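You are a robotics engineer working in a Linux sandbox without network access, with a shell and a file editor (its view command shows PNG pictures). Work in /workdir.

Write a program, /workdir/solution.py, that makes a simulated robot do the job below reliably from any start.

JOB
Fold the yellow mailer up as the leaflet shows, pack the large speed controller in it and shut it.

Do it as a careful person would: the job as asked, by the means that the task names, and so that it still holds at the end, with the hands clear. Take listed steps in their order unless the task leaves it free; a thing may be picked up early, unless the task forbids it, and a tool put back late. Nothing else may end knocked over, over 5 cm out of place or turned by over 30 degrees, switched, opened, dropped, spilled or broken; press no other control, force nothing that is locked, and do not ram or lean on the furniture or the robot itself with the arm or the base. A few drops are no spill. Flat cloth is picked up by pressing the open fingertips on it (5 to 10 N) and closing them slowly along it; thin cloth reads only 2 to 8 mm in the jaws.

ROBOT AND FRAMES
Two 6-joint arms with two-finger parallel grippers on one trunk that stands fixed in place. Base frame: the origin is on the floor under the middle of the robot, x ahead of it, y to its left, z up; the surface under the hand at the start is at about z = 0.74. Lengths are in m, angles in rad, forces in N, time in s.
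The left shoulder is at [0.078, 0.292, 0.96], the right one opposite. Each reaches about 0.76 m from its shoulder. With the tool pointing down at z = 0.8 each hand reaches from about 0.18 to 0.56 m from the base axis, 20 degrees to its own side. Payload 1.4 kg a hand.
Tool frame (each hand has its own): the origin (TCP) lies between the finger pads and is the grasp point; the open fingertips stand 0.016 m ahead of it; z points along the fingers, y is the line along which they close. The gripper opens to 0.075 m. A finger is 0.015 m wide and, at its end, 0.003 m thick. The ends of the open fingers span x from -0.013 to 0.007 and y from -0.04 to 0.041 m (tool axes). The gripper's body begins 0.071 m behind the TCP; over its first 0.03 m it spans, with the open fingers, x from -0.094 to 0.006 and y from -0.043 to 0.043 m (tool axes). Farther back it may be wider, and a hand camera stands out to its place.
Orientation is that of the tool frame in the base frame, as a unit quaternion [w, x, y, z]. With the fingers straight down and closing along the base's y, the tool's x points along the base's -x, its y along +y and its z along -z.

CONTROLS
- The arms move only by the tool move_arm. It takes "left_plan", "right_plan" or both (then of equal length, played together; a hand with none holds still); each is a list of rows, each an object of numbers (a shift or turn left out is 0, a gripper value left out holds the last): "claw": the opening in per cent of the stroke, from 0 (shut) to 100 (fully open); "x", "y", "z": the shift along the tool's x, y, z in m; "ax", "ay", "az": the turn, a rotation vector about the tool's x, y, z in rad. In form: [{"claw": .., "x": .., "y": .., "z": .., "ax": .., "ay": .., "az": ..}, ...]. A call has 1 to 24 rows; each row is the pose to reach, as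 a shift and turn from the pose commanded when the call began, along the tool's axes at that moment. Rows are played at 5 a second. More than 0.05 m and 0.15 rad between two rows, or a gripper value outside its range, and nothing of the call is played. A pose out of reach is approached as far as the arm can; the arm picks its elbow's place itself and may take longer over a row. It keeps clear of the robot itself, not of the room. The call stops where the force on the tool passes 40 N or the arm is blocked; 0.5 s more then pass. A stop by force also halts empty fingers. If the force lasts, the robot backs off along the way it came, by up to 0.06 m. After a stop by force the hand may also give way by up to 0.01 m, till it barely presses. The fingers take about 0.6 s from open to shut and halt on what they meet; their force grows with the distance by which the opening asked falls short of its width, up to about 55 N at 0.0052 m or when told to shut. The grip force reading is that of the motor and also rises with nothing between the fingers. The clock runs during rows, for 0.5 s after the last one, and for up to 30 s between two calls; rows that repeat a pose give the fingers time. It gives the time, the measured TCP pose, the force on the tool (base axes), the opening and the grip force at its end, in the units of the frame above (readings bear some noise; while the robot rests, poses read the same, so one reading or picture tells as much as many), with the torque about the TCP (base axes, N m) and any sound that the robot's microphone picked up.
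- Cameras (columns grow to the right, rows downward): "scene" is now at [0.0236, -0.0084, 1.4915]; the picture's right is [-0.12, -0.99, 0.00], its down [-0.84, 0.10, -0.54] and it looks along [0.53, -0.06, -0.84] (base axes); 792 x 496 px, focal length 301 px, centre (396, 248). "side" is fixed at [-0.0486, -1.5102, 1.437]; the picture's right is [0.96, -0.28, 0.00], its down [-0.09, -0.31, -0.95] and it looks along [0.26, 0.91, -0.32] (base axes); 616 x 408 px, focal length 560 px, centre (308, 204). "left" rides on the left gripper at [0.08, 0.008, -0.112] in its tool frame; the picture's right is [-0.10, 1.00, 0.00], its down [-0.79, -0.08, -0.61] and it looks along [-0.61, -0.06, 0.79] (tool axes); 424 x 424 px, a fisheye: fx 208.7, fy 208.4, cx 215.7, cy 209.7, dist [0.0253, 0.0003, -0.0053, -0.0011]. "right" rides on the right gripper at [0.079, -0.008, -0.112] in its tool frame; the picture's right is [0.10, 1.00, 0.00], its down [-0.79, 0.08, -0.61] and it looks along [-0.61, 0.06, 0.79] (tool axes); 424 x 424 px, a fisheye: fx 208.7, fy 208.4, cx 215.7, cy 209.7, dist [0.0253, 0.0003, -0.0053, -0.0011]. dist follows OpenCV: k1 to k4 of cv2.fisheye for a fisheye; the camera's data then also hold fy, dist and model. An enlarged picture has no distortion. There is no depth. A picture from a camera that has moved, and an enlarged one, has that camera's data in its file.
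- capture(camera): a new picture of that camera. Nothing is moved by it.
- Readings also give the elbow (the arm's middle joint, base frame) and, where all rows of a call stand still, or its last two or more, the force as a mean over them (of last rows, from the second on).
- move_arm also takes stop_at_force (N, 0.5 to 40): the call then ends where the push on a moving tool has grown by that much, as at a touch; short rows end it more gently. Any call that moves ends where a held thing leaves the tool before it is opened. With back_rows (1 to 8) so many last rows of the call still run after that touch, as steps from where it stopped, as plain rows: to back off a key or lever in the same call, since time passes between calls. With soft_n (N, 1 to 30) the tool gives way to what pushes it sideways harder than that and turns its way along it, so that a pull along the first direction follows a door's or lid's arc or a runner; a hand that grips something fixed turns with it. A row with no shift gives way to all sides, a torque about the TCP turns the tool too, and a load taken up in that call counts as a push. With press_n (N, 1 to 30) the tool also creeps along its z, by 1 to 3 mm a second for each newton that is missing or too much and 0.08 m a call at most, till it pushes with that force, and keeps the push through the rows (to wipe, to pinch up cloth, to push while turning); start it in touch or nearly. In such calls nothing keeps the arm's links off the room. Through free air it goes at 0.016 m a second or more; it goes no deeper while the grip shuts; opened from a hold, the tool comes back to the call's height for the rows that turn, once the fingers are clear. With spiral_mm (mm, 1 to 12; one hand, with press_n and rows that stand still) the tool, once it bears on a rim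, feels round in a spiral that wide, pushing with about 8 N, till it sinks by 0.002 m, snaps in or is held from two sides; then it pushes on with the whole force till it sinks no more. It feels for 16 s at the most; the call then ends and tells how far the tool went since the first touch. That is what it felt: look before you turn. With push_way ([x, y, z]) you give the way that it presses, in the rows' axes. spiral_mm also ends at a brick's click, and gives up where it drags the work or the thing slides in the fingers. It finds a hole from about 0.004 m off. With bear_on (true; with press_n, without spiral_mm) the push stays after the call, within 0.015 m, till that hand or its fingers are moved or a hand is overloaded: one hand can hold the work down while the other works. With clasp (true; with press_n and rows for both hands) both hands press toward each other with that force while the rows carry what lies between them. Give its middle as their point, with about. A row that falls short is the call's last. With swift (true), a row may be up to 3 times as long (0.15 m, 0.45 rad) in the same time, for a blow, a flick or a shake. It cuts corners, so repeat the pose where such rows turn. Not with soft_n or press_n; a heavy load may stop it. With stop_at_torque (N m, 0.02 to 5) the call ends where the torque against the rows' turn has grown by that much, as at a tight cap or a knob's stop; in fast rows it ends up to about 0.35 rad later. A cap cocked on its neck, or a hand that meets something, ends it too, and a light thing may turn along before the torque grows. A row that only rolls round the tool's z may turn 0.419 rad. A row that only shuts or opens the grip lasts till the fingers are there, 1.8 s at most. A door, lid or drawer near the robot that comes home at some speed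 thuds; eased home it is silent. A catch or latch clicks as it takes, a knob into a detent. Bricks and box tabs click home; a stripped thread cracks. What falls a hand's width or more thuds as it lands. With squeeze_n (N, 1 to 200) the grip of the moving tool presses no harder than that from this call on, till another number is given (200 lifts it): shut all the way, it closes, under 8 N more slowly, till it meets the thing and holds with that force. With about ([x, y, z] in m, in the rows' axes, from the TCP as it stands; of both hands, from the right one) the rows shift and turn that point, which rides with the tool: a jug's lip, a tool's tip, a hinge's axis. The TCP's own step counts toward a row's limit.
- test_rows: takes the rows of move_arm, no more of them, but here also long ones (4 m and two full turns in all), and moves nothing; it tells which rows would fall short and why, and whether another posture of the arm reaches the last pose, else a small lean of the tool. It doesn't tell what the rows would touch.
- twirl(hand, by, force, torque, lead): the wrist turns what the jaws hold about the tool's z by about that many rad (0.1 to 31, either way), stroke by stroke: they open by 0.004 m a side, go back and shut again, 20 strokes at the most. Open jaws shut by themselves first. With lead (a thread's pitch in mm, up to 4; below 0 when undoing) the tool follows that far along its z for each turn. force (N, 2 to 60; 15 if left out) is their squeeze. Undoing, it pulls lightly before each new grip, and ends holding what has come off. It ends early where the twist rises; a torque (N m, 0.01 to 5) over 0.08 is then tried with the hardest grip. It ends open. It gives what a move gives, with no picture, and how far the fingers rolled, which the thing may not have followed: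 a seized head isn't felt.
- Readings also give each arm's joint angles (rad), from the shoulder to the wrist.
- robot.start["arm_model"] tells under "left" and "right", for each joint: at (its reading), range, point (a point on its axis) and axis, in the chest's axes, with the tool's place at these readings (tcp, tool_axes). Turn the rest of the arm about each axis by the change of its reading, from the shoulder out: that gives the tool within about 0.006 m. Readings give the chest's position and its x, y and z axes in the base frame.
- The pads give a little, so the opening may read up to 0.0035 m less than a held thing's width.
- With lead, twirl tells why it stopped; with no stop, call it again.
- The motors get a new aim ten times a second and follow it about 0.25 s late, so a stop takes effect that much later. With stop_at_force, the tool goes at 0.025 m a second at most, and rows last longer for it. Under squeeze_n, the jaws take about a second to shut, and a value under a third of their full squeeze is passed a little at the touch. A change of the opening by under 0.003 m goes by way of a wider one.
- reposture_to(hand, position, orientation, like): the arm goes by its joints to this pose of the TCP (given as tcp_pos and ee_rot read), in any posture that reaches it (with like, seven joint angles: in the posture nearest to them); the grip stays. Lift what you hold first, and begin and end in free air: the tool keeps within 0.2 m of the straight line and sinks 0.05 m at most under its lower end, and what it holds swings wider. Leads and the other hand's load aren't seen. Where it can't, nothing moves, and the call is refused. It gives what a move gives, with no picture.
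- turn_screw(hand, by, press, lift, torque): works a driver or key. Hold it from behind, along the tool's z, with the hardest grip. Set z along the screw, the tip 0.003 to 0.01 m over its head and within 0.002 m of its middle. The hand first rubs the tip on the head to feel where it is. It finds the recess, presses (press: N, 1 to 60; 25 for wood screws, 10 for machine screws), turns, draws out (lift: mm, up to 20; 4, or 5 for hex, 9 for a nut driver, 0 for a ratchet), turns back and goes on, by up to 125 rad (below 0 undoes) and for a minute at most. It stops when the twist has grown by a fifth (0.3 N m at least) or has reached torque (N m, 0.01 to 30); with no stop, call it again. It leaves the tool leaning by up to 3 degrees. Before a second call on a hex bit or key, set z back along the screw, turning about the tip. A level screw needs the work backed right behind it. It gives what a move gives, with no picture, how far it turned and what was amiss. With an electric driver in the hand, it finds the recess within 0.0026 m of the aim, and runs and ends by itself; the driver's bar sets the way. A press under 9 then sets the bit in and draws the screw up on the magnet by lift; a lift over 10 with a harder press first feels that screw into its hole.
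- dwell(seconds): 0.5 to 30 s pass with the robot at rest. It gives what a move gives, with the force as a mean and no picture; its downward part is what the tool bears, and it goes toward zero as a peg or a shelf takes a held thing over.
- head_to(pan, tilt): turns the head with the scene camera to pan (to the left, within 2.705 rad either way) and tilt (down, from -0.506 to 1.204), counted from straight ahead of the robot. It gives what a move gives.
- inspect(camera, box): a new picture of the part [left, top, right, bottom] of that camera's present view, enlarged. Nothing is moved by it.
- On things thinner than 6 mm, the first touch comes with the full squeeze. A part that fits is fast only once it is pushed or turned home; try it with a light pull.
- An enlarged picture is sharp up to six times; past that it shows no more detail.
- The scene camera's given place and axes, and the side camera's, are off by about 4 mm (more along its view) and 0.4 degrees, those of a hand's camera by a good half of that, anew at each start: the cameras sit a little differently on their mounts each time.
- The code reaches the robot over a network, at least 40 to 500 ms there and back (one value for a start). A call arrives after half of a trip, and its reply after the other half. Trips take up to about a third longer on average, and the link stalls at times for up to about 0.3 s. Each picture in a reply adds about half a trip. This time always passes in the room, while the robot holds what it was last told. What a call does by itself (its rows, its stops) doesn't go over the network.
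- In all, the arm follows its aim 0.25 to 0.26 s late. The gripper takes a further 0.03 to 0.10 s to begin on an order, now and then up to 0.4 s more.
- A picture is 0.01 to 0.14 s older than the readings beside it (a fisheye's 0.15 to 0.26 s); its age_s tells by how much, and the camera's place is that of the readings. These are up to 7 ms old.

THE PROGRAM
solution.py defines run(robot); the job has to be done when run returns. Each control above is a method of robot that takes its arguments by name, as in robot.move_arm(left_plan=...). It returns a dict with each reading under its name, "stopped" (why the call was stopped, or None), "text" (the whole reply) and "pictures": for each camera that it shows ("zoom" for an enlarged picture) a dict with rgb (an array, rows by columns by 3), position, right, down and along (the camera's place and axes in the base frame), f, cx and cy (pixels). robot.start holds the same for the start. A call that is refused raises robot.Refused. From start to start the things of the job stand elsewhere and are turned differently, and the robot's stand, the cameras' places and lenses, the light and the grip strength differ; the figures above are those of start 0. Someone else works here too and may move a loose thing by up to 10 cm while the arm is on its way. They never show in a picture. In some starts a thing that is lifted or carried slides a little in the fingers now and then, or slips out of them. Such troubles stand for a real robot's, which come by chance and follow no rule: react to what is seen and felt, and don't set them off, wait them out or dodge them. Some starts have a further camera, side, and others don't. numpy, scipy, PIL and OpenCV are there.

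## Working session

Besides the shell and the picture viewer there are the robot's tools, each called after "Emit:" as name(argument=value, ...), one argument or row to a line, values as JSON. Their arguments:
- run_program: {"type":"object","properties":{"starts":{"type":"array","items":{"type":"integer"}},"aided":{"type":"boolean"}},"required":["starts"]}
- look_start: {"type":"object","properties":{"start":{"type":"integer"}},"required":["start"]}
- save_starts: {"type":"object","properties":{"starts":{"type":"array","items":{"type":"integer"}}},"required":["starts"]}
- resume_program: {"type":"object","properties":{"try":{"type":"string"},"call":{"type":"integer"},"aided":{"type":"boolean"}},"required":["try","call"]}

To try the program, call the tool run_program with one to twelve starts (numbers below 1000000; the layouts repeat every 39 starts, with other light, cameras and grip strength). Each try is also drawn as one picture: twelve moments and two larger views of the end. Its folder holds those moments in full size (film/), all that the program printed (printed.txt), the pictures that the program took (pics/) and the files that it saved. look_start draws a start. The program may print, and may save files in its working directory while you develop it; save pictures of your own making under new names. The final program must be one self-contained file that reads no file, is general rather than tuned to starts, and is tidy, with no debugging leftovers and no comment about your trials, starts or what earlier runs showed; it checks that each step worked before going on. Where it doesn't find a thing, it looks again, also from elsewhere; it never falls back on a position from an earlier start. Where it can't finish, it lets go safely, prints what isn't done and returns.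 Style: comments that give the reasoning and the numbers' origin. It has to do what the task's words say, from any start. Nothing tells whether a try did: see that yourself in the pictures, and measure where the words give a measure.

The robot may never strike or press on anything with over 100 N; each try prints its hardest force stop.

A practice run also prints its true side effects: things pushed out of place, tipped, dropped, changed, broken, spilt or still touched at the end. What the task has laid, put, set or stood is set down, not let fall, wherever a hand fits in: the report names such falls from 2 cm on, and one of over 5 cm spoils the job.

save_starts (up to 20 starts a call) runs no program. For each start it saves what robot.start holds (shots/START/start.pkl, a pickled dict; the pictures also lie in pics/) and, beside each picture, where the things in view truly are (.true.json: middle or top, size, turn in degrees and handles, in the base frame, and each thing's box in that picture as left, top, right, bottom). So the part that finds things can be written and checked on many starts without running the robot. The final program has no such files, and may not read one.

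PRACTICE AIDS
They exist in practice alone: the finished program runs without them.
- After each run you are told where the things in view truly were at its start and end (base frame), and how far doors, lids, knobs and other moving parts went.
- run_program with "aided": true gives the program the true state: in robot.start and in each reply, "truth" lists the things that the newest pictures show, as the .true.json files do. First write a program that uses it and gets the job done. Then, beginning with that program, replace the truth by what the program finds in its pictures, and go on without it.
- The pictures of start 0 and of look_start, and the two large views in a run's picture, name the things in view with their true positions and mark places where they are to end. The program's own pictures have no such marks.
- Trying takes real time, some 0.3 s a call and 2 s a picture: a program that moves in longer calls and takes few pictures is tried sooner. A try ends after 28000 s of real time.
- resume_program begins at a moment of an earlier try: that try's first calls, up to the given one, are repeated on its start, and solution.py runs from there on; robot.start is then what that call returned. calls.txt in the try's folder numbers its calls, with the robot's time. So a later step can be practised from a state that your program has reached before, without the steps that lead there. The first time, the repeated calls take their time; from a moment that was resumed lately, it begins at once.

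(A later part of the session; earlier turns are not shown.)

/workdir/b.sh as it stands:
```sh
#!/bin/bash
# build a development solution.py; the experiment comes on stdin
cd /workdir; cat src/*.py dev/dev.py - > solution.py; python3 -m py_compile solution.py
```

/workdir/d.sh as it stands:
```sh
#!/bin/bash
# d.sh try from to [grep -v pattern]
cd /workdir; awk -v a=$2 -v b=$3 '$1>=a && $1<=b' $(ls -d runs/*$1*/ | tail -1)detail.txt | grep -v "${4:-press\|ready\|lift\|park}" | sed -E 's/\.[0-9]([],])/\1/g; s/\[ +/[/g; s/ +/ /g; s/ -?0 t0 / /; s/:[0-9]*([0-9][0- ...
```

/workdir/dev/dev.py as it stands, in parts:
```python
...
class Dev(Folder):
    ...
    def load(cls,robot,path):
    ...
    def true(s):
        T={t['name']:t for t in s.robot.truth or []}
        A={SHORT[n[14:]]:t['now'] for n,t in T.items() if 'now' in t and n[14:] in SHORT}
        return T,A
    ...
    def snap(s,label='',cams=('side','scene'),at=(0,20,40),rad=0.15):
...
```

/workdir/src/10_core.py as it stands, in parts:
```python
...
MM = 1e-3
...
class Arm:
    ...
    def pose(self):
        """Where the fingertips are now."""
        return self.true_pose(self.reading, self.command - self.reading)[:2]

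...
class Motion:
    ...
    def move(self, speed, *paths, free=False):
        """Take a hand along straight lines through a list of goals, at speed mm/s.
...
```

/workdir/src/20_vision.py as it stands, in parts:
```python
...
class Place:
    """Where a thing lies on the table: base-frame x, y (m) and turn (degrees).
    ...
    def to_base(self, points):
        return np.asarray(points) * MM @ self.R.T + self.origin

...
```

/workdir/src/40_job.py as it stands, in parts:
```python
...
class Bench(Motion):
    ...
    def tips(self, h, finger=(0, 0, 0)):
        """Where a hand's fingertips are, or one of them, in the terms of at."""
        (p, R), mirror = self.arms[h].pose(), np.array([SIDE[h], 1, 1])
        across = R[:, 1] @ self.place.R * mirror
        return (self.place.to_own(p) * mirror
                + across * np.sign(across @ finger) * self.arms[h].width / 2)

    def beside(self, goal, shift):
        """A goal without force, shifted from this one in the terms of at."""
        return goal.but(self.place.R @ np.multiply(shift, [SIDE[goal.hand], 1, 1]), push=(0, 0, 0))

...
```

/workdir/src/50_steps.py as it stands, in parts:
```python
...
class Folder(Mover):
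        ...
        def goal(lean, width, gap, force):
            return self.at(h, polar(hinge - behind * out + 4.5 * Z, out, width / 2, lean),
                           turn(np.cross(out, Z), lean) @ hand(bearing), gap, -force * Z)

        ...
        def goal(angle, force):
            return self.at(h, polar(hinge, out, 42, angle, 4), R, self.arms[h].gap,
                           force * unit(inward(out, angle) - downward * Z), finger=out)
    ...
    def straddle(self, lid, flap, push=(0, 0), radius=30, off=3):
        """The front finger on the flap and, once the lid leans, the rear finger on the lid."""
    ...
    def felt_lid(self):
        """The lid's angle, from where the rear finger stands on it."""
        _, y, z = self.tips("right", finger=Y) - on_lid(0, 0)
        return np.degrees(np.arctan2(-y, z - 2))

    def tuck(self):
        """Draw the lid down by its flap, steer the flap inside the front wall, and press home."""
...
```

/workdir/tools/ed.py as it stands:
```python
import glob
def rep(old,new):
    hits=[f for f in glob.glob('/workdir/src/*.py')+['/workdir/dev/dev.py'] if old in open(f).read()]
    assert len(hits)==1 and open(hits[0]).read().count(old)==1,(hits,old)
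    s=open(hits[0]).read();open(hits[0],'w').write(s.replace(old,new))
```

```bash
cd /workdir; sed -n 1,387p src/50_steps.py; cat src/60_run.py
```

```text
# ---------------------------------------------------------------- folding
#
# Lengths are in mm in the mailer's frame, with x toward the side of the hand that works.
# A crease yields at about 0.2 N m per 100 mm and springs back to about 0.6 of the angle it was
# bent to, so a fold that is to stay at 90 degrees is bent to 150.  The arms give way sideways
# by some 6 mm per newton, so each path names the force that its crease should take.

def polar(hinge, out, radius, angle, off=0):
    """A point of a panel that lay flat toward out and is folded up by angle; off lies outside."""
    return hinge + turn(np.cross(out, Z), angle) @ (radius * out - off * Z)


def inward(out, angle):
    """The way that folds such a panel further."""
    return turn(np.cross(out, Z), angle) @ Z


def on_lid(lid, radius, off=0):
    """A point of the lid in front of the backstop, with the lid so many degrees from upright."""
    return polar((-15, 51.5, 54.4), Y, radius, 90 + lid, off)


def tilted(toward_robot, outward):
    """A hand that closes along y, turned about the lid's crease."""
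    return turn(X, toward_robot) @ hand(360, outward)


class Folder(Mover):
    """The steps of the leaflet."""

    def pry(self, h, hinge, out, length, bearing, rest=0, top=28, squeeze=15):
        """Raise a panel that no finger fits under.

        One finger stands on the card behind the crease, the other squeezes the panel's cut
        edge, and the hand tips over the first to carry that edge up.
        """
        reach, rise = length * np.cos(np.radians(rest)), length * np.sin(np.radians(rest))
        behind = min(70 - reach - 0.1 * rise, 50)   # leaves the outer finger 5 mm beyond the edge

        def goal(lean, width, gap, force):
            return self.at(h, polar(hinge - behind * out + 4.5 * Z, out, width / 2, lean),
                           turn(np.cross(out, Z), lean) @ hand(bearing), gap, -force * Z)

        def squeezing(lean):
            across = rise + 1.5 + behind * np.sin(np.radians(lean))
            width = behind * np.cos(np.radians(lean)) + np.sqrt(max(length**2 - across**2, 0))
            return goal(lean, width, 7.5, 22)
        self.press(22, goal(-3, STROKE, STROKE, 0), above=30 + rise, within=1.5)
        self.options = {"squeeze_n": squeeze}
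        self.move(20, squeezing(-3))
        self.wait(0.5)
        self.move(25, [squeezing(lean) for lean in np.linspace(0, top, 4)[1:]])
        self.move(60, [goal(top, gap, gap, force) for gap, force in
                       zip(np.linspace(self.arms[h].width, STROKE, 4)[1:], (22, 22, 16))])
        self.options = {"squeeze_n": 200}
        self.lift(h, by=30 + 1.3 * rise)
        self.park(h)

    def loosen(self, h):
        """Pry up the end of a side wall, so that a finger can get under it later."""
        name = h + " inner"

        def step():
            self.folds[name] = 6
            # Beside the tab: on the side that suits the reach, and keeps the camera off the deck.
            self.pry(h, (140, 25 if self.place.x < 0.345 else -25, 0), X, 53.7, 270)
        self.ensure(f"loosen the {h} wall", lambda: self.folds[name] > 3.5, step, self.see)

    def loosen_back(self):
        """The same for the back wall, by its ear, since the lid hangs on its own edge."""
        def step():
            self.folds["back"] = 5
            self.pry("left", (96, 51.5, 0), Y, 49, 355, top=26)
        self.ensure("loosen the back wall", lambda: self.folds["back"] > 3.5, step, self.see)

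    def crease(self, h, hinge, out, R, aim, downward):
        """Press a wall down toward the floor till it is bent to aim, and let it rise.

        A push that is more downward than square to the wall keeps the mailer from sliding, but
        the finger slips on a wall that slopes the way in which the wrist gives.
        """
        def goal(angle, force):
            return self.at(h, polar(hinge, out, 42, angle, 4), R, self.arms[h].gap,
                           force * unit(inward(out, angle) - downward * Z), finger=out)
        for more, force in ((0, 10), (5, 14), (8, 17), (10, 20), (12, 23), (14, 26)):
            self.move(40, goal(aim + more, force))
            along, up = (self.tips(h, finger=out) - hinge) @ np.column_stack([out, Z])
            radius = np.hypot(up, along)
            if np.degrees(np.arctan2(up, along) + 4 / radius) > aim or radius < 27:
                break
        self.move(60, goal(aim + more, 0.8 * force))
        self.wait(4)        # the crease goes on setting for a few seconds
        self.move(50, [goal(angle, part * force)
                       for angle, part in ((148, 0.5), (138, 0.15), (120, 0), (105, 0))])

    def see_wall(self, end):
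        """Measure the front or back wall; creasing it bends its ears outward."""
        ears = [{f"{h} {end} ear": angle for h in HANDS} for angle in range(-51, 1, 3)]
        self.see(angles(end, 0, 105), ears if self.folds[end] > 70 else [])

    def raise_front(self):
        def pry():
            rest = max(self.folds["front"], 0)
            self.folds["front"] += 15
            self.pry("left", (55, -51.5, 0), -Y, 52.9, 360, rest, 30, 15 if rest < 8 else 11)

        def fold():
            def goal(p, push=(0, 0, 0)):
                return self.at("left", p, R, 45, push, finger=-Y)
            hinge, R, rest = np.array([42, -51.5, 1.5]), hand(360, 30, -5), self.folds["front"]
            self.ready()
            self.press(22, self.at("right", (50, 22, 6), hand(360, 35, -5)))
            self.swing(goal((42, -98, 90)))
            self.move(80, goal((42, -98, min(36, 0.6 * rest))))
            self.work(40, [goal(polar(hinge, -Y, 42, angle, 3),
                                8 * (angle - rest) / (135 - rest) * inward(-Y, angle + 12))
                           for angle in (90, 105, 120, 135)])
            self.crease("left", hinge, -Y, R, next(aims), 0.1)
            self.folds.update({"front": 88, "left front ear": -16, "right front ear": -16})
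            self.move(60, goal((42, -75, 45)))
            self.lift(*HANDS, by=70)
            self.ready()

        def look():
            self.see_wall("front")
        aims = iter((144, 147, 150))
        # From 45 degrees on, a fingertip pushes the wall up instead of jamming on its edge.
        self.ensure("pry up the front wall", lambda: self.folds["front"] > 45, pry, look, 7)
        self.ensure("fold the front wall", lambda: self.folds["front"] > 82, fold, look)

    def raise_back(self):
        """Swing the back wall up by the lid, whose length keeps the force small."""
        def hinge(angle):
            return np.array([np.interp(angle, (90, 125), (48, 25)), 51.5, 1.5])

        def axes(angle):
            return hand(270, np.interp(angle, (100, 135), (45, 20)),
                        np.interp(angle, (20, 70), (-20, 0)))

        def goal(angle, radius=163, moment=200, slide=0):
            way = inward(Y, angle) + slide * inward(Y, angle + 90)
            return self.at("left", polar(hinge(angle), Y, radius, angle, 5), axes(angle),
                           push=moment / radius * way)

        def lift():
            self.press(16, self.at("right", (30, 5, 6), hand(360, 28, -14)), above=65)
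            # In under the tuck flap from its side, behind the wing.
            self.swing(self.at("left", (95, 217, 60), axes(0)))
            self.move(60, self.at("left", (85, 217, 9), axes(0)), free=True)
            self.settle("left")
            self.move(30, [self.at("left", p, axes(0)) for p in ((66, 217, 9), (50, 214, 22))])
            self.folds["back"] = 46
            self.move(70, [goal(angle) for angle in range(15, 91, 15)])
            self.move(100, [goal(angle, moment=0) for angle in (75, 60, 45, 38)]
                      + [self.beside(goal(38), (110, 0, 0))])
            self.lift("right", by=70)
            self.ready()

        def fold():
            # The lid will sweep over the floor, so the right hand holds its side wall instead.
            self.press(22, self.at("right", (174, 0, 6.5), hand(360, 38), 67))
            start = goal(min(self.folds["back"] - 8, 60), moment=0)
            self.swing(self.beside(start, (110, 0, 0)))
            self.move(100, start, free=True)
            # The finger slides down the lid onto the wall, or the lid's crease would give.
            self.move(60, [goal(60, 163, 100), goal(75), goal(90, 158, 250, 0.5)]
                      + [goal(angle, radius, 300, 1) for angle, radius in
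                         ((105, 135), (120, 110), (130, 85), (135, 62), (138, 44))])
            self.crease("left", hinge(140), Y, axes(140), next(aims), 1)
            self.folds.update({"back": 87, "left back ear": -12, "right back ear": -12})
            self.move(70, [self.at("left", (40, 62, 47), hand(270, 35, 3)),
                           self.at("left", (70, 85, 60), hand(270, 45, 3)),
                           self.at("left", (170, 85, 100), hand(270, 45))])
            self.lift("right")
            self.ready()

        def look():
            self.see_wall("back")
        aims = iter((144, 147, 150))
        self.ensure("lift the back wall", lambda: self.folds["back"] > 30, lift, look)
        self.ensure("fold the back wall", lambda: self.folds["back"] > 80, fold, look)

    def poke_ear(self, h, end):
        """Turn an ear in with the shut fingers, low down so that its wall is not pushed over."""
        def axes(angle):
            # These leans keep the hand clear of the lid and the walls all the way round.
            if end == "back":
                knots = (-30, 0, 50, 100)
                table = (386, 388, 388, 365), (50, 48, 42, 34), (-30, -26, -24, -20)
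            else:
                knots, table = (0, 50, 100), ((370, 372, 365), (44, 45, 42), (-20, -16, 0))
            return hand(*(np.interp(angle, knots, row) for row in table))

        def goal(angle):
            along, outside = (turn(Z, -sign * angle) @ axis for axis in (X, sign * Y))
            height = np.interp(angle, (-30, 0, 50, 90, 140), (15, 13, 18, 20, 15))
            push = (-outside * np.interp(angle, (-25, 0, 60, 110), (0, 1.6, 1.6, 1.2))
                    - Z * np.interp(angle, (60, 120), (0, 1.2)))
            return self.at(h, (80, sign * 52, height) + 38 * along + 7 * outside, axes(angle),
                           push=push)
        sign, top = (1, 162) if end == "back" else (-1, 146)
        self.swing(self.beside(goal(0), (35, 0, 30)).but(R=goal(-30).R))
        first = goal(min(-30, self.folds[f"{h} {end} ear"] - 10))
        self.move(80, [self.beside(first, x * X) for x in (35, 3)], free=True)
        self.folds[f"{h} {end} ear"] = 84
        self.move(45, [goal(angle) for angle in np.linspace(-15, top, 11)])
        self.wait(2)
        self.move(70, [self.beside(goal(angle), 0 * X) for angle in np.linspace(top - 15, 75, 4)]
                  + [self.beside(goal(70), 50 * X)])

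    def fold_ears(self, h):
        def still_out():
            return [end for end in ("back", "front") if self.folds[f"{h} {end} ear"] < 72]

        def step():
            self.press(14, self.at(OTHER[h], (39, 5, 6), hand(360, 30, -14)), above=65)
            for end in still_out():
                self.poke_ear(h, end)
            self.lift(OTHER[h], by=70)
            self.ready()

        def look():
            self.see(angles(h + " back ear", -30, 120), angles(h + " front ear", -30, 120))
        self.ensure(f"turn in the {h} ears", lambda: not still_out(), step, look)

    def square_wall(self, h, end):
        """Push the back or front wall upright, till its ears stand on the floor.

        On a wall that leans out by 7 degrees, they stick up too far to roll a side wall over.
        """
        def goal(angle, off, force=0):
            if end == "back":       # by the wing, which is in the way of the wall itself
                return self.at(h, polar((94, 51.5, 1.5), Y, 105, angle, off), hand(360, 45))
            return self.at(h, polar((62, -51.5, 1.5), -Y, 38, angle, off), hand(360, 40, -22),
                           push=force * Y)
        start = goal(self.folds[end], 25)
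        self.swing(self.beside(start, (70, 0, 30)))
        self.move(80, start, free=True)
        self.move(40, goal(98 if end == "back" else 94, 4, 2))     # the lid's crease gives, too
        self.wait(2)
        self.move(100, [goal(85, 25), self.beside(goal(85, 25), (70, 0, 30))])
        self.folds[end] = 86

    def raise_side(self, h):
        """Slip a fingertip under the loosened side wall and swing it up; it stays half way."""
        def goal(p, push=(0, 0, 0)):
            return self.at(h, p, hand(270, 45, -19), 45, push, finger=X)
        hinge = (83.3, -27, 1.5)
        self.swing(goal((207, -27, 40)))
        self.move(60, goal((207, -27, 8)), free=True)
        self.settle(h)
        self.move(30, [goal((196, -27, 8)), goal((180, -27, 11))])
        self.move(60, [goal(polar(hinge, X, 95, angle, 3), 2 * inward(X, angle))
                       for angle in (15, 30, 45, 60, 75, 85)])
        self.move(80, [goal(polar(hinge, X, 100, 60, 3)), goal(polar(hinge, X, 140, 45, 3))])

    def roll_goal(self, h, angle):
        """The inner finger on the inner wall, when that has turned by angle from flat.

        The ears stop the outer wall at 90 degrees; from there on the two creases of the wall's
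        top bend, and the outer finger closes in to keep the outer wall upright.
        """
        if angle <= 90:
            p = polar((83.3, -19, 1.5), X, 87, angle, 2)
        else:
            crease = polar((83.3, -19, 54.5), X, 6.8, 45 + angle / 2)
            p = polar(crease, X, 27, angle, np.interp(angle, (180, 270), (3, 1.5)))
        lean = np.interp(angle, (40, 90), (20, 12))
        to_outer = (np.interp(angle, (180, 215), (102, 85)) - p[0]) / np.cos(np.radians(lean))
        gap = np.interp(angle, (40, 90), (0, 55)) if angle <= 90 else min(55, to_outer)
        push = inward(X, min(angle, 170)) * np.interp(angle, (40, 90, 115, 180, 215),
                                                      (0, 1, 4, 7, 6))
        if angle > 170:
            push[0] = -np.interp(angle, (170, 225), (1.4, 3))
        return self.at(h, p, hand(270, lean, -20), gap, push, finger=-X)

    def latch(self, h):
        """Pinch the inner wall against the outer, and draw it down till its tab clicks home."""
        def goal(z, gap, down=0, lean=-2):
            return self.at(h, (85, -19, z), hand(270, lean, -20), gap, -down * Z, finger=X)
        self.heard = []
        self.move(30, [goal(24, 36, 2, 4), goal(16, 36, 1)])
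        self.move(15, [goal(16, gap) for gap in (31, 26, 22, 18, 15, 13)]
                  + [goal(15, 9, 3), goal(12, 9, 7), goal(8, 9, 10)])
        # A wall that has not latched springs open, and would cling between half-open fingers.
        gap, aside = (30, 0) if "click" in self.heard else (STROKE, 8)
        free = self.at(h, (self.tips(h)[0], -19, 10), hand(270, 0, -20), 15)
        self.move(60, free)
        self.move(20, self.beside(free, aside * X).but(gap=gap))
        self.move(60, self.beside(free, (aside, 0, 75)).but(gap=gap))
        self.move(120, self.beside(free, (130, -20, 100)).but(gap=gap))

    def fold_side(self, h):
        def folds(outer, top, inner):
            return {h + " outer": outer, h + " top": top, h + " inner": inner}

        def step():
            # With its camera toward the robot, the holding hand is narrow toward the other.
            holder = self.at(OTHER[h], (36, -16, 5.5), hand(270, 12, -18))
            self.swing(self.beside(holder, (120, -10, 90)))
            self.press(20, holder, above=70)
            for end in ("back", "front"):
                if self.folds[end] < 85.5:
                    self.square_wall(h, end)
            if self.folds[h + " outer"] < 25:
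                self.raise_side(h)
            if self.folds[h + " top"] + self.folds[h + " inner"] < 60:
                start = self.roll_goal(h, 28)
                self.move(80, [self.beside(start, (40, 0, 10)), start])
                self.work(40, [self.roll_goal(h, angle) for angle in range(45, 211, 15)])
            else:
                # A wall that was rolled and sprang back only needs standing up again.
                path = [self.at(h, (x, -19, z), hand(270, 32, -20), gap, finger=X) for x, z, gap in
                        ((150, 80, 75), (135, 25, 75), (105, 35, 75), (85, 42, 75), (85, 42, 50))]
                self.swing(path[0])
                self.work(40, path[1:] + [self.roll_goal(h, angle) for angle in (195, 210)])
            self.lift(OTHER[h], by=80)
            self.move(120, self.beside(holder, (130, -10, 100)))
            self.folds.update(folds(89.5, 83, 96))
            self.latch(h)
            self.ready()

        def look():
            self.see([folds(outer, *rest) for outer in range(0, 91, 4) for rest in
                      ((0, 6), (20, 20), (40, 35), (54, 45), (54, 65), (70, 80), (83, 96))])
        self.ensure(f"lock the {h} wall", lambda: self.folds[h + " outer"] > 80
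                    and self.folds[h + " top"] + self.folds[h + " inner"] > 160, step, look)

    def fold_wing(self, h):
        """Sweep a wing round with one finger while the other passes behind the lid; then pinch."""
        def axes(angle):
            return (turn(Z, np.interp(angle, (0, 90), (6, 0)))
                    @ hand(np.interp(angle, (45, 120), (350, 360)), 60))

        def sweep(angle):
            along, outside = (turn(Z, -angle) @ axis for axis in (X, Y))
            return self.at(h, (72.2, 54, 92) + 33 * along + 5 * outside, axes(angle),
                           np.interp(angle, (0, 90, 135), (38, 49, 38)),
                           -outside * np.interp(angle, (-15, 15, 90), (0, 4, 4.5)), finger=-Y)

        def pinch(gap, force=0, x=50):
            return self.at(h, (x, 57, 92), axes(135), gap, -force * X, finger=Y)

        def step():
            holder = self.at(OTHER[h], (40, -8, 6), hand(360, 22, -16))
            self.swing(self.beside(holder, (80, -40, 80)))
            self.press(22, holder, above=55)
            self.swing(self.beside(sweep(-30), 35 * X))
            self.move(80, self.beside(sweep(-30), 4 * X), free=True)
            self.folds[name] = 93
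            self.work(40, [sweep(angle) for angle in range(-15, 136, 15)], 0.5)
            self.move(20, [pinch(28, 2.5), pinch(22, 1.5), pinch(16, 1), pinch(next(gaps))])
            self.wait(2)
            self.move(40, [pinch(30), pinch(45), pinch(55), pinch(55, x=110)])
            self.lift(OTHER[h], by=70)
            self.ready()
        name, gaps = h + " wing", iter((11, 9, 7))
        self.ensure(f"fold the {name}", lambda: self.folds[name] > 85, step,
                    lambda: self.see(angles(name, -15, 120)))

    def pack(self):
        def is_inside():
            x, y, _ = self.place.to_own(self.controller.origin)
            return abs(x) < 35 and -8 < y < 22      # which leaves the tuck flap its way down

        def step():
            if not self.controller.near(self.place, 90, 180):
                self.clear_controller([], [self.place])
            # At this lean the hand fits between the front wall and the upright lid.
            R = hand(270, 0, -self.pick_controller([30]))
            # Low over the table, over the side wall in front of the wing, and in.
            way = [(150, -55, 30), (145, -55, 80), (0, -55, 80)]
            if not self.controller.near(self.place, 90, 180):
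                self.move(90, [self.at("right", p, R) for p in way + [(0, -4, 72)]])
            self.settle("right")
            self.set_controller_down(self.at("right", (0, -4, 13), R))
            self.move(120, [self.at("right", (x, -70, 100), R, 60) for x in (0, 150)])
            self.ready("right")

        def look():
            self.see()
            self.find_controller()
        self.find_controller()
        self.ensure("pack the speed controller", is_inside, step, look, 4)



def run(robot):
    folder = Folder(robot)
    try:
        folder.do_job()
        print("The mailer is folded, the speed controller is in it and the lid is shut.")
    except (Failed, robot.Refused) as error:
        print(f"The mailer is not packed and shut: {error}.")
        with suppress(Failed, robot.Refused):
            folder.back_off()
```

```bash
cd /workdir; cat dev/dev.py; ./d.sh 066 0 9999 | tail -40
```

```text
# ================= development only
import pickle, json, os, time, traceback
np.set_printoptions(precision=1, suppress=True, linewidth=200)
_LOG=None;SEEN_A={};SEEN_P={};CKS={}
import lzma
def log(*a):
    global _LOG
    if _LOG is None: _LOG=open('log.txt','a')
    print(*[round(float(x),3) if isinstance(x,(float,np.floating)) else x for x in a],file=_LOG,flush=True)
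SHORT={'front wall':'F','back wall':'B','lid':'lid','tuck flap':'flap'}
for s_ in('left','right'):
    for a_,b_ in {'outer wall':'O','wall top':'T','inner wall':'I','front ear':'fe','back ear':'be','lid wing':'w'}.items(): SHORT[s_+' '+a_]=s_[0]+b_
class Spy:
    def __init__(s,robot,n=0):
        s.r=robot;s.start=robot.start;s.Refused=robot.Refused;s.n=n;s.truth=robot.start.get('truth');s.clock=0;s.last=None
    def __getattr__(s,name):
        f=getattr(s.r,name)
        def g(**k):
            r=f(**k);s.n+=1
            if r.get('truth'): s.truth=r['truth']
            s.clock=r.get('clock',s.clock)
            if name in('move_arm','dwell'):
                s.last=r
                ex=[l for l in r['text'].split('\n') if not l.startswith(('clock','left_','right_','chest','head','left joints','right joints'))]
                ex=[e[:200 if 'reach' in e else 45 if 'held thing' in e else 90] for e in ex if not e.startswith('stops so far')]
                if ex: log('  !!',s.n,ex)
            return r
        return g
class Dev(Folder):
    rec=None;options={}
    def __init__(s,robot):
        super().__init__(Spy(robot));s.rec=[]
    def save(s,name=None):
        d={k:v for k,v in vars(s).items() if k not in('robot','rec','table')}
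        def plain(o):
            if type(o).__module__==Folder.__module__: return ('__obj__',type(o).__name__,plain(vars(o)))
            if isinstance(o,dict): return {k:plain(v) for k,v in o.items() if k!='rgb'}
            if isinstance(o,list): return [plain(v) for v in o]
            return o
        if s.table and 'table' not in CKS: CKS['table']=plain(s.table)
        CKS[s.robot.n]=pickle.dumps(plain(d))
        if name: log('CHECKPOINT',name,'call',s.robot.n,'t',s.robot.clock)
    @classmethod
    def load(cls,robot,path):
        if isinstance(path,str): n,d=pickle.load(open('/workdir/runs/'+path,'rb'))
        else:
            import glob;n=path[1];C=pickle.loads(lzma.decompress(open('/workdir/runs/%s/cks.pkl'%path[0],'rb').read()));d=pickle.loads(C[n]);d['table']=C.get('table')
        def back(o):
            if isinstance(o,tuple) and len(o)==3 and isinstance(o[0],str) and o[0]=='__obj__':
                x=object.__new__(globals()[o[1]]);vars(x).update(back(o[2]));return x
            if isinstance(o,dict): return {k:back(v) for k,v in o.items()}
            if isinstance(o,list): return [back(v) for v in o]
            return o
        s=object.__new__(cls);vars(s).update(back(d));s.robot=Spy(robot,n);s.rec=[];s.heard=[];s.carrying=False
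        for a in s.arms.values():
            if not hasattr(a,'stopped'): a.stopped=False
        return s
    def true(s):
        T={t['name']:t for t in s.robot.truth or []}
        A={SHORT[n[14:]]:t['now'] for n,t in T.items() if 'now' in t and n[14:] in SHORT}
        return T,A
    def more_truth(s,names):
        for n in sorted(names):
            if n not in[LONG[k] for k in s.true()[1]]:
                had=s.robot.truth;u,v=s.scene.project(s.place.to_base(panel_corners(s.folds)[list(PANELS).index(n)].mean(0)))
                s.robot.inspect(camera='scene',box=[int(u-12),int(v-10),int(u+12),int(v+10)]);s.robot.truth=had+s.robot.truth
    def close_up(s,*a):
        s.robot.pic=super().close_up(*a);return s.robot.pic
    def hand_picture(s,h):
        p=super().hand_picture(h)
        if s.arms[h].gap>50: s.keep('hand',p,place=vars(s.controller))
        return p
    def keep(s,kind,pic,**k):
        pickle.dump(dict(pic={**vars(pic),'rgb':pic.rgb.astype('u1')},truth=s.true(),**k),open('%s_%04d.pkl'%(kind,s.robot.n),'wb'))
    def find_blank(s):
        super().find_blank();m=s.true()[0].get('yellow mailer')
        if m: s.offset=s.place.origin[:2]-m['centre'][:2]
        log(s.robot.n,'blank %.3f %.3f %.1f'%(s.place.x,s.place.y,s.place.yaw),s.offset*1000 if m else '');s.save()
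    def find_controller(s):
        try: super().find_controller()
        finally: s.keep('ctl',s.robot.pic,place=vars(s.controller) if s.controller else None)
        c=s.true()[0].get('large speed controller');p=s.controller
        log(s.robot.n,'ctl %.3f %.3f %.0f'%(p.x,p.y,p.yaw),(c['centre'],c['yaw'],c['tilt']) if c else '');s.save()
    def lay_out(s,*a):
        if not(RESUME and s.arms['right'].sightings): super().lay_out(*a)
    def raise_front(s):
        if s.folds['back']<30: super().raise_front()
    def raise_back(s):
        if s.folds['right back ear']<30: super().raise_back()
    def fold_ears(s,h):
        if s.folds['right outer']<25: super().fold_ears(h)
    def clear_controller(s,*a):
        if not(s.folds['left wing']>80 and s.controller.near(s.place,60,180)): super().clear_controller(*a)
    def pack(s):
        if s.folds['flap']<20: super().pack()
    def shift(s,st):
        if RESUME and(st.yaw==-90 and s.folds['back']>30 or s.folds['right back ear']>30): return
        super().shift(st)
    def survey(s):
        if RESUME: return
        super().survey();s.keep('table',s.scene,place=vars(s.place),ctl=vars(s.controller));log('table %.2f %.2f'%(s.table.near,s.table.right),['%.3f %.3f'%(p.x,p.y) for p in s.stations()])
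    def see(s,*ch):
        before=dict(place=vars(s.place),folds=dict(s.folds),choices=ch);err=None
        try: super().see(*ch)
        except Failed as e: err=e
        if s.robot.truth: s.more_truth({k for g in ch if g for k in g[0]})
        s.keep('see',s.robot.pic,offset=getattr(s,'offset',0),**before);T,A=s.true();m=T.get('yellow mailer');o=''
        if m:
            tp=Place(*(m['centre'][:2]+s.offset),m['yaw']);o='ERR%s %.1f t%s '%(tp.to_own(s.place.origin)[:2],wrap(s.place.yaw-tp.yaw),m['tilt'])+' '.join('%s:%.0f/%.0f'%(k,s.folds[LONG[k]],v) for k,v in A.items() if abs(s.folds[LONG[k]]-v)>3.5)
            if TRUST:
                if err or not s.place.near(tp,2,1): s.place=tp;s.folds=before['folds']
                s.folds.update({LONG[k]:v for k,v in A.items()});err=None
        log(s.robot.n,'see t%.0f %.3f %.3f %.1f'%(s.robot.clock,s.place.x,s.place.y,s.place.yaw),' '.join('%s=%.0f'%(k,s.folds[n]) for k,n in LONG.items() if abs(s.folds[n]-SEEN_F.get(n,0))>2.5),o);SEEN_F.update({n:v for n,v in s.folds.items() if abs(v-SEEN_F.get(n,0))>2.5});s.save()
        if err: raise err
    def ensure(s,what,done,step,look,*a):
        def logged():
            log(s.robot.n,'>>',what);s.save()
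            try: step()
            except Exception as e: log('  TROUBLE',[f.name for f in traceback.extract_tb(e.__traceback__)[1:-1]],repr(e)[:70]);raise
        super().ensure(what,done,logged,look,*a)
    def calibrate(s,h):
        super().calibrate(h);log(s.robot.n,'cal',h,len(s.arms[h].sightings))
    def tell(s,label='',only=None):
        s.save();T,A=s.true();m=T.get('yellow mailer');o=''
        if m and s.place: o='m%s %.0f t%s'%(np.round(s.place.to_own(m['centre'])).astype(int).tolist(),m['yaw']-s.place.yaw,m['tilt'])
        tips=' '.join('%s%s'%(h[0].upper(),np.round(s.place.to_own(a.pose()[0]),1).tolist())+'f%s'%np.round(a.force@s.place.R).astype(int).tolist()+('w%.0f g%.0f'%(a.width,s.robot.last[h+'_grasp_force'] if s.robot.last else 0) if a.width>2 else '') for h,a in s.arms.items() if a.pose()[0][2]<0.96 and np.linalg.norm(a.pose()[0]-SEEN_P.get(h,0))>.0015 or a.pose()[0][2]<0.85 and a.width>2);SEEN_P.update({h:a.pose()[0] for h,a in s.arms.items()})
        detail(s.robot.n,label,tips.replace(', ',','),o.replace(', ',','),' '.join(f'{k}={v:.1f}' if abs(v)<5 else f'{k}={v:.0f}' for k,v in sorted(A.items()) if abs(v-SEEN_A.get(k,0))>.8));SEEN_A.update({k:v for k,v in A.items() if abs(v-SEEN_A.get(k,0))>.8})
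    def snap(s,label='',cams=('side','scene'),at=(0,20,40),rad=0.15):
        p=s.place.to_base(at);ims=[]
        for c in cams:
            if c in HANDS: im=s.robot.capture(camera=c)['pictures'][c]['rgb']
            else:
                if c=='side' and not hasattr(s,'sidecam'): s.sidecam=Picture(s.robot.capture(camera='side')['pictures']['side'])
                cam=s.scene if c=='scene' else s.sidecam
                u,v=cam.project(p);r=rad*cam.focal[0]/((p-cam.p)@cam.R[:,2]);W,H=cam.size
                im=s.robot.inspect(camera=c,box=[int(max(0,u-r)),int(max(0,v-r*.66)),int(min(W,u+r)),int(min(H,v+r*.66))])['pictures']['zoom']['rgb']
            ims.append(cv2.resize(np.asarray(im),None,fx=400/im.shape[0],fy=400/im.shape[0],interpolation=cv2.INTER_AREA))
        im=np.ascontiguousarray((255*(np.hstack(ims)[...,::-1]/255.)**.75).astype('u1'));cv2.putText(im,f'{s.robot.n} {label}',(5,25),0,.9,(255,255,0),2)
        cv2.imwrite(f'snap_{s.robot.n:04d}.jpg',im);s.tell('snap '+str(label))
    def follow(s,tracks,*a,**k):
        super().follow(tracks,*a,**k)
        fr=[f for f in traceback.extract_stack()[:-1] if f.name not in('move','swing','follow','work','settle')][-1]
        s.tell('%s:%d'%(fr.name,fr.lineno)+''.join(' lag%s'%np.round((s.arms[h].pose()[0]-s.arms[h].goal.p)@s.place.R*1000).astype(int) for h in tracks)) if s.place else 0
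def detail(*a): print(*a,file=open('detail.txt','a'))
LONG={'F':'front','B':'back','lid':'lid','flap':'flap',**{h[0]+b:h+' '+a for h in HANDS for a,b in{'outer':'O','top':'T','inner':'I','front ear':'fe','back ear':'be','wing':'w'}.items()}};SEEN_F={};TRUST=True
def run(robot):
    j=Dev.load(robot,RESUME) if RESUME else Dev(robot)
    try: experiment(j);log('DONE')
    except Exception as e: log('EXC',[(f.name,f.lineno) for f in traceback.extract_tb(e.__traceback__)[1:]],repr(e)[:200])
    open('cks.pkl','wb').write(lzma.compress(pickle.dumps(CKS),preset=1))
RESUME=None;ANG={};SKIP=[]awk: fatal: cannot open file `runs/066_start28/detail.txt' for reading: No such file or directory
```

```bash
cd /workdir; ./d.sh 076 385 432 "xxx"; ls runs/076*/ runs/076*/film | head -40
```

```text
390 plant_backstop699 lag[1 -1 -1] L[-177,81,64]f[3,-6,1] R[230,-29,122]f[0,0,0] m[-6,0,1] B=86 lI=94 lO=90 lT=85 lid=1.4 lw=95 rI=95 rO=90 rT=84 rw=94
391 plant_backstop700 lag[-1 0 -1] L[-8,62,10]f[0,5,-3] m[-6,0,1] F=91
392 plant_backstop702 lag[-3 1 -2] L[-10,63,2]f[1,1,11] m[-6,0,1] 
393 step722 lag[0 1 3] R[84,57,203]f[2,-5,-2]w50 m[-6,0,1] flap=1.4
394 step723 lag[3 -1 -4] R[-11,56,157]f[1,-2,2]w50 m[-6,0,1] 
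395 step724 lag[0 0 -1] R[-15,57,160]f[0,-1,0]w6 g1 m[-5,1,1] flap=3.6 lid=2.8
396 step728 lag[-1 1 1] R[-15,61,156]f[-1,0,4]w4 g3 m[-4,1,2] 2 t0 flap=83 lid=-3.0
398 step730 lag[-1 2 6] R[-16,58,164]f[-1,0,-2]w12 m[-4,1,1] 2 t0 flap=45 lid=-0.1
400 step732 lag[-2 2 6] R[-16,10,214]f[-4,4,0]w25 m[-4,1,1] 2 t0 
401 step733 lag[-2 2 6] R[112,-18,214]f[-3,2,0]w25 m[-4,1,1] 2 t0 
402 lift061 lag[-3 1 -2] L[-10,63,10]f[0,4,-2] m[-4,1,1] 2 t0 
403 clear_backstop707 lag[-1 2 -1] L[-178,83,63]f[3,-5,1] m[-4,1,1] 2 t0 
404 ready047 lag[0 1 0] lag[0 0 2] L[-230,-29,120]f[-2,3,0] R[229,-29,121]f[0,-4,-1] m[-4,1,1] 2 t0 
408 plant_backstop699 lag[0 0 -1] L[-177,81,63]f[2,-5,1] m[-5,0,1] 
409 plant_backstop700 lag[0 0 0] L[-8,62,10]f[0,5,-2] m[-5,-1,1] 
410 plant_backstop702 lag[-1 3 -2] L[-9,65,2]f[-1,2,12] m[-5,-1,1] 
411 tuck760 lag[0 1 1] m[-5,-1,1] 
412 tuck761 lag[0 1 6] R[-15,66,195]f[-5,5,1]w45 m[-5,-1,1] 
413 tuck762 lag[-1 1 -1] R[-15,66,188]f[5,-5,-2]w45 m[-5,-1,1] 
414 tuck763 lag[-2 0 5] R[-17,43,181]f[-4,5,2]w54 m[-5,-1,1] B=88 flap=58 lid=7
415 tuck772 lag[-2 2 4] R[-16,24,164]f[-2,3,3]w55 m[-5,-1,1] B=92 flap=66 lid=15
416 tuck772 lag[-2 1 5] R[-16,1,144]f[0,-1,5]w48 m[-5,-1,1] flap=76 lid=27
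417 tuck772 lag[-2 -5 -1] R[-16,-19,115]f[0,0,5]w38 g1 m[-6,7,1] flap=75 lid=46
418 tuck772 lag[-2 -11 -2] R[-16,-27,94]f[-1,-2,3]w41 g2 m[-6,7,1] lid=58
419 tuck772 lag[0 -12 -3] R[-15,-28,80]f[-3,-1,2]w45 g2 m[-6,7,2] lid=67
420 tuck772 lag[5 -9 -8] R[-10,-29,58]f[-4,0,5]w50 g1 m[-6,7,1] flap=63 lid=84
421 tuck778 lag[8 15 4] R[-7,-35,63]f[4,-5,11]w70 m[-6,7,1] 1 t0 flap=39 lid=87
423 lift061 lag[3 11 3] R[-12,-39,88]f[0,0,-2]w70 m[-7,5,1] 1 t0 flap=37 lid=64
424 tuck783 lag[-7 -4 3] R[-31,-98,44]f[-1,0,2] m[-7,2,1] flap=40 lid=52
425 tuck784 lag[0 3 4] R[-25,-48,46]f[4,-5,2] m[-8,6,2] 0 t1 flap=54 lid=40
426 tuck785 lag[-4 3 4] R[85,-87,94]f[-3,2,-1] m[-8,6,1] flap=45 lid=42
427 lift061 lag[-2 1 -1] L[-10,62,12]f[-1,4,-2] R[88,-88,92]f[-2,2,0] m[-7,4,1] 1 t0 
428 clear_backstop707 lag[0 0 0] L[-177,81,64]f[3,-7,2] m[-7,4,1] 1 t0 
429 ready047 lag[-1 0 1] lag[0 1 1] L[-231,-29,120]f[-2,5,-1] R[229,-29,120]f[-1,-2,-1] m[-7,4,1] 1 t0 
runs/076_start12/:
calls.txt
cks.pkl
ctl_0383.pkl
ctl_0385.pkl
ctl_0387.pkl
ctl_0389.pkl
detail.txt
film
film.png
log.txt
pics
printed.txt
see_0407.pkl
see_0432.pkl
see_0459.pkl
see_0483.pkl
see_0510.pkl
solution.py

runs/076_start12/film:
00_874s.png
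01_874s.png
02_875s.png
03_875s.png
04_876s.png
05_924s.png
06_924s.png
07_975s.png
08_1028s.png
09_1084s.png
10_1142s.png
11_1177s.png
```

```bash
cd /workdir; ls runs/066*/ | head -30; tail -45 runs/066*/log.txt | cut -c1-200; python3 - <<'P'
import json
T=json.load(open('/workdir/shots/12/pics/000_scene.true.json')) if __import__('os').path.exists('/workdir/shots/12/pics/000_scene.true.json') else None
print(type(T))
P
```

```text
calls.txt
cks.pkl
film
film.png
log.txt
pics
printed.txt
rec.pkl
snap_0359.jpg
snap_0361.jpg
snap_0363.jpg
snap_0365.jpg
snap_0369.jpg
solution.py
352 over L[-10.9,63.4,2.5]f[1,1,12] R[-16.2,65.2,193.9]f[-4,5,2]w42 g0 m[1,1,1] 0 t0 B=87 F=90 flap=46 lI=96 lO=90 lT=83 lbe=89 lfe=89 lid=-1.3 lw=93 rI=96 rO=90 rbe=89
353 (15, 74) lag[-5 -7 -2] F[ 0.  0. -3.] R[-19.8,15.1,158.7]f[0,0,3]w55 g0 m[1,1,1] 0 t0 B=92 flap=77 lid=17 rw=94
354 (27, 84) lag[-3 -1  1] F[-0.   1.4 -2.8] R[-17.5,-1.4,139.4]f[1,0,5]w45 g0 m[1,1,1] 0 t0 flap=89 lid=26
355 (38, 97) lag[-1 -1  1] F[-0.   2.3 -2.9] R[-15.6,-15.6,116.5]f[1,-2,5]w38 g2 m[0,5,1] 0 t0 flap=95 lid=39 rT=83
356 (48, 110) lag[0 2 3] F[-0.   2.8 -3. ] R[-15.3,-13.7,99.9]f[0,-1,5]w42 g1 m[0,5,1] 0 t0 flap=112 lid=45
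357 (57, 116) lag[0 2 6] F[ 0.   2.6 -3.3] R[-14.8,-14.5,88.8]f[-2,1,3]w45 g2 m[0,5,1] 0 t0 flap=116 lid=52
359 snap (70, 114) lag[-1  1  5] F[ 0.   2.5 -6.4] R[-16.1,-19.7,72.1]f[-4,1,4]w48 g2 m[1,4,1] 0 t0 flap=115 lid=65
lid 64.056
361 snap (72, 114) lag[-2 -2 -1] F[ 0.   2.5 -8.4] R[-16.9,-22.9,63.5]f[-2,-1,10]w48 g0 m[1,4,1] 0 t0 flap=111 lid=77
lid 73.817
363 snap released R[-6.3,-41.1,63.4]f[3,1,7]w75 g0 m[10,-16,5] 1 t4 F=82 flap=97 lid=74
365 snap down R[-4.2,-40.5,56.9]f[2,-5,10]w74 g0 m[10,-20,1] 2 t0 B=90 flap=87 lid=92
367 off R[-13.5,-36.3,112.8]f[0,0,-2]w75 g0 m[10,-20,1] 2 t0 
369 snap end R[-14.2,-35.7,114.5]f[0,0,-2]w75 g0 m[10,-20,1] 2 t0 
<class 'dict'>
```

```bash
cd /workdir; sed -n 1,75p src/30_mailer.py
```

```text
# ---------------------------------------------------------------- the folding mailer

def panel_table():
    """Each panel's parent, its direction and hinge distance from the middle, and its shape."""
    def both_x(half):
        return half + [(-x, y) for x, y in half[::-1]]

    def both_y(half):
        return half + [(x, -y) for x, y in half[::-1]]
    panels = {
        # The floor's own "fold" is its tipping backward under the weight of the lid.
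        "floor": (None, -Y, -51.5, both_x([(83.3, -51.5), (83.3, 51.5)])),
        "front": ("floor", -Y, 51.5, both_x([(5.3, -95), (10.7, -104.4), (80, -104.4),
                                             (80, -51.5)])),
        "back": ("floor", Y, 51.5, both_x([(80, 51.5), (80, 104.4)])),
        "lid": ("back", Y, 104.4, both_x([(72.2, 104.4), (72.2, 204)])),
        "flap": ("lid", Y, 204, both_x([(67.3, 204), *HALF_OUTLINE[-5:]]))}
    ear = [(80, 55), (123.2, 55), (126.9, 58.7), (126.9, 86.9), (102.5, 100.8), (80, 102.8)]
    for side, s in (("left", -1), ("right", 1)):
        for name, parent, hinge, shape in (
                ("front ear", "front", 80, [(x, -y) for x, y in ear[::-1]]),
                ("back ear", "back", 80, ear),
                ("outer", "floor", 83.3, both_y([(83.3, -51.5), (89, -52.9), (136.3, -52.9)])),
                ("top", side + " outer", 136.3, both_y([(136.3, -48.6), (143.1, -48.6)])),
                ("inner", side + " top", 143.1, both_y([(143.1, -48.6), (193.7, -45.7)])),
                ("wing", "lid", 72.2, HALF_OUTLINE[-16:-7])):
            panels[f"{side} {name}"] = parent, s * X, hinge, [(s * x, y) for x, y in shape[::s]]
    return panels


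PANELS = panel_table()


def panel_frames(angles):
    """For each panel the (R, t) that takes its flat points to where the folds put them."""
    frames = {}
    for name, (parent, out, hinge, _) in PANELS.items():
        R, t = frames.get(parent, (np.eye(3), np.zeros(3)))
        fold, pivot = turn(np.cross(out, Z), angles.get(name, 0)), out * hinge + Z * CARD / 2
        frames[name] = R @ fold, t + R @ (pivot - fold @ pivot)
    return frames


def panel_corners(folds):
    """The corners of each panel in the mailer's frame."""
    return [np.array([(x, y, CARD / 2) for x, y in PANELS[name][3]]) @ R.T + t
            for name, (R, t) in panel_frames(folds).items()]


def panel_map():
    """Which panel lies at each mm of the flat blank (offset by 300), or -1."""
    labels = np.full((601, 601), -1, np.int16)
    for index, (*_, shape) in enumerate(PANELS.values()):
        cv2.fillPoly(labels, [np.int32((np.array(shape)[:, ::-1] + 300) * 16)], index, shift=4)
    return labels


def edge_samples():
    """Flat points every 4 mm round all panels: their panel, place, normal, and if cut."""
    samples = []
    for index, (*_, shape) in enumerate(PANELS.values()):
        corners = np.array([(x, y, CARD / 2) for x, y in shape])
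        for a, b in zip(corners, np.roll(corners, -1, axis=0)):
            count, out = round(np.linalg.norm(b - a) / 4), np.cross(unit(b - a), Z)
            for p in a + np.outer(np.arange(count) + 0.5, b - a) / count:
                cut = cv2.pointPolygonTest(OUTLINE, tuple((p + 1.5 * out)[:2]), False) < 0
                samples.append((index, p, out, cut))
    return [np.array(column) for column in zip(*samples)]


PANEL_MAP = panel_map()
EDGE_PANEL, EDGE_POINTS, EDGE_NORMALS, EDGE_CUT = edge_samples()
```

```bash
cd /workdir; PYTHONPATH=tools python3 - <<'P'
from ed import rep
rep('''    def straddle(self, lid, flap, push=(0, 0), radius=30, off=3):
        """The front finger on the flap and, once the lid leans, the rear finger on the lid."""
        tilt = np.interp(lid, (0, 35, 55, 72), (20, 5, 8, 20))
''','''    def straddle(self, lid, flap, push=(0, 0), off=3):
        """The front finger on the flap and, once the lid leans, the rear finger on the lid."""
        tilt = np.interp(lid, (0, 35, 55, 72), (20, 5, 8, 20))
        radius = np.interp(flap, (50, 85), (36, 32))    # at first it slips toward the crease
''')
rep('''        gap += np.interp(flap, (74, 97), (25, 0))
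''','''        gap += np.interp(flap, (84, 116), (25, 2))
''')
rep("over = self.straddle(rest, bent, radius=45, off=35)","over = self.beside(self.straddle(rest, bent, off=30), 10 * Z)")
rep('''        # if bent by over 104.  What the hand lags by at each stage adds to its push.
        more = np.zeros(2)
        for lid, flap, push in ((15, 74, (0, -3)), (27, 84, (1, -3)), (38, 97, (1.8, -3)),
                                (48, 110, (2.2, -3)), (57, 116, (2.2, -3)), (70, 114, (2.2, -5.5)),
                                (71, 114, (2.2, -6.5)), (72, 114, (2.2, -8)), (72, 114, (2.2, -11))):
            if flap > bent + 20 and self.felt_lid() < 66.5:
                self.move(30, self.straddle(max(lid, rest + 10), flap, push + more))
                arm = self.arms["right"]
                more += ((arm.goal.p - arm.pose()[0]) @ self.place.R)[1:] * (60, 100)
''','''        # if bent by over 104.  The push grows till the hand has reached each stage.
        arm, more = self.arms["right"], np.zeros(2)
        for lid, flap, push in ((15, 74, (0, -3)), (27, 84, (1, -3)), (38, 97, (1.8, -3)),
                                (48, 110, (2.2, -3)), (57, 116, (2.2, -3)), (72, 114, (2.2, -6))):
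            for _ in range(4 if flap > bent + 20 else 0):
                if flap > 90:       # by now the box has slid against the backstop
                    slid = self.place.to_base((self.tips("left")[1] - 58) * Y)
                    self.place = Place(*slid[:2], self.place.yaw)
                self.move(30, self.straddle(max(lid, rest + 10), flap, push + more))
                lag = ((arm.goal.p - arm.pose()[0]) @ self.place.R)[1:] / MM
                more += lag * (0.13, 0.15)
                if np.abs(lag).max() < (5 if flap < 100 else 2.5):
                    break
''')
P
cat > /tmp/e.py <<'E'
RESUME=("076_start12",407);TRUST=False
def experiment(j):
    j.tuck();j.snap('end')
E
./b.sh < /tmp/e.py
```

```text
(no output)
```

Emit:
resume_program(
  try="076_start12",
  call=407,
  aided=true,
)

```text
start 12: the program ran to its end; ended at 974 s after 24 calls; force stops 1, the hardest at 40 N; side effects: return box front is still touched; return box lid is still touched; return box flap is still touched; picture: runs/077_start12/film.png
truly, at the start (base frame, m): yellow mailer middle [0.383, 0.339, 0.741], turned -114.0 degrees; large speed controller middle [0.47, -0.037, 0.758], turned -162.0 degrees; yellow mailer inside top [0.387, 0.338, 0.743], turned -114.0 degrees; orange lead middle [0.32, -0.315, 0.743]; red lead middle [0.265, -0.315, 0.743]; blue lead middle [0.375, -0.315, 0.743]; orange plug middle [0.317, -0.431, 0.746], turned 180.0 degrees; red plug middle [0.262, -0.429, 0.746], turned 180.0 degrees; blue plug middle [0.372, -0.431, 0.746], turned 180.0 degrees; yellow mailer right front ear middle [0.272, 0.277, 0.741], turned to -0.0 degrees (shut 90.0, open 0.0); orange plug middle [0.317, -0.199, 0.746], turned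 0.0 degrees; yellow mailer front wall middle [0.312, 0.371, 0.741], turned to 0.0 degrees (shut 90.0, open 0.0); red plug middle [0.262, -0.201, 0.746], turned 0.0 degrees; blue plug middle [0.372, -0.199, 0.746], turned 0.0 degrees; yellow mailer right outer wall middle [0.338, 0.239, 0.741], turned to -0.0 degrees (shut 90.0, open 0.0); yellow mailer right wall top middle [0.326, 0.212, 0.741], turned to -0.0 degrees (shut 90.0, open 0.0)
truly, at the end (base frame, m): yellow mailer middle [0.393, 0.066, 0.741], turned -86.0 degrees; large speed controller middle [0.398, 0.065, 0.761], turned -177.0 degrees; yellow mailer lid middle [0.394, 0.067, 0.806], turned to 75.2 degrees (shut 90.0, open 0.0); yellow mailer tuck flap middle [0.346, 0.063, 0.794], turned to 103.9 degrees (shut 90.0, open 0.0); yellow mailer back wall middle [0.443, 0.07, 0.768], turned to 91.5 degrees (shut 90.0, open 0.0); yellow mailer front wall middle [0.342, 0.063, 0.768], turned to 90.6 degrees (shut 90.0, open 0.0); yellow mailer left lid wing middle [0.385, 0.137, 0.788], turned to 94.5 degrees (shut 90.0, open 0.0); yellow mailer left wall top middle [0.388, 0.146, 0.795], turned to 84.8 degrees (shut 90.0, open 0.0); yellow mailer right lid wing middle [0.394, -0.004, 0.788], turned to 94.4 degrees (shut 90.0, open 0.0); yellow mailer left inner wall middle [0.388, 0.143, 0.769], turned to 94.4 degrees (shut 90.0, open 0.0); yellow mailer right wall top middle [0.398, -0.014, 0.795], turned to 83.7 degrees (shut 90.0, open 0.0); yellow mailer left outer wall middle [0.387, 0.15, 0.768], turned to 89.5 degrees (shut 90.0, open 0.0); yellow mailer right inner wall middle [0.397, -0.01, 0.77], turned to 95.4 degrees (shut 90.0, open 0.0); yellow mailer right outer wall middle [0.398,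 -0.017, 0.768], turned to 89.5 degrees (shut 90.0, open 0.0); blue plug middle [0.372, -0.199, 0.746], turned 0.0 degrees; orange plug middle [0.317, -0.199, 0.746], turned 0.0 degrees
truly, parts that move: yellow mailer right front ear turns from 90 (shut) to 0 (open) degrees: -0 at the start, -0 to -0 on the way, -0 at the end; yellow mailer front wall turns from 90 (shut) to 0 (open) degrees: 0 at the start, 0 to 90.9 on the way, 90.6 at the end; yellow mailer right outer wall turns from 90 (shut) to 0 (open) degrees: -0 at the start, -0 to 89.5 on the way, 89.5 at the end; yellow mailer right wall top turns from 90 (shut) to 0 (open) degrees: -0 at the start, -0 to 83.7 on the way, 83.7 at the end; yellow mailer left wall top turns from 90 (shut) to 0 (open) degrees: 84.8 at the start, 84.8 to 84.8 on the way, 84.8 at the end; yellow mailer left lid wing turns from 90 (shut) to 0 (open) degrees: 94.6 at the start, 94.5 to 94.6 on the way, 94.5 at the end; yellow mailer right lid wing turns from 90 (shut) to 0 (open) degrees: 94.5 at the start, 94.4 to 94.5 on the way, 94.4 at the end; yellow mailer left outer wall turns from 90 (shut) to 0 (open) degrees: 89.5 at the start, 89.5 to 89.5 on the way, 89.5 at the end
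```

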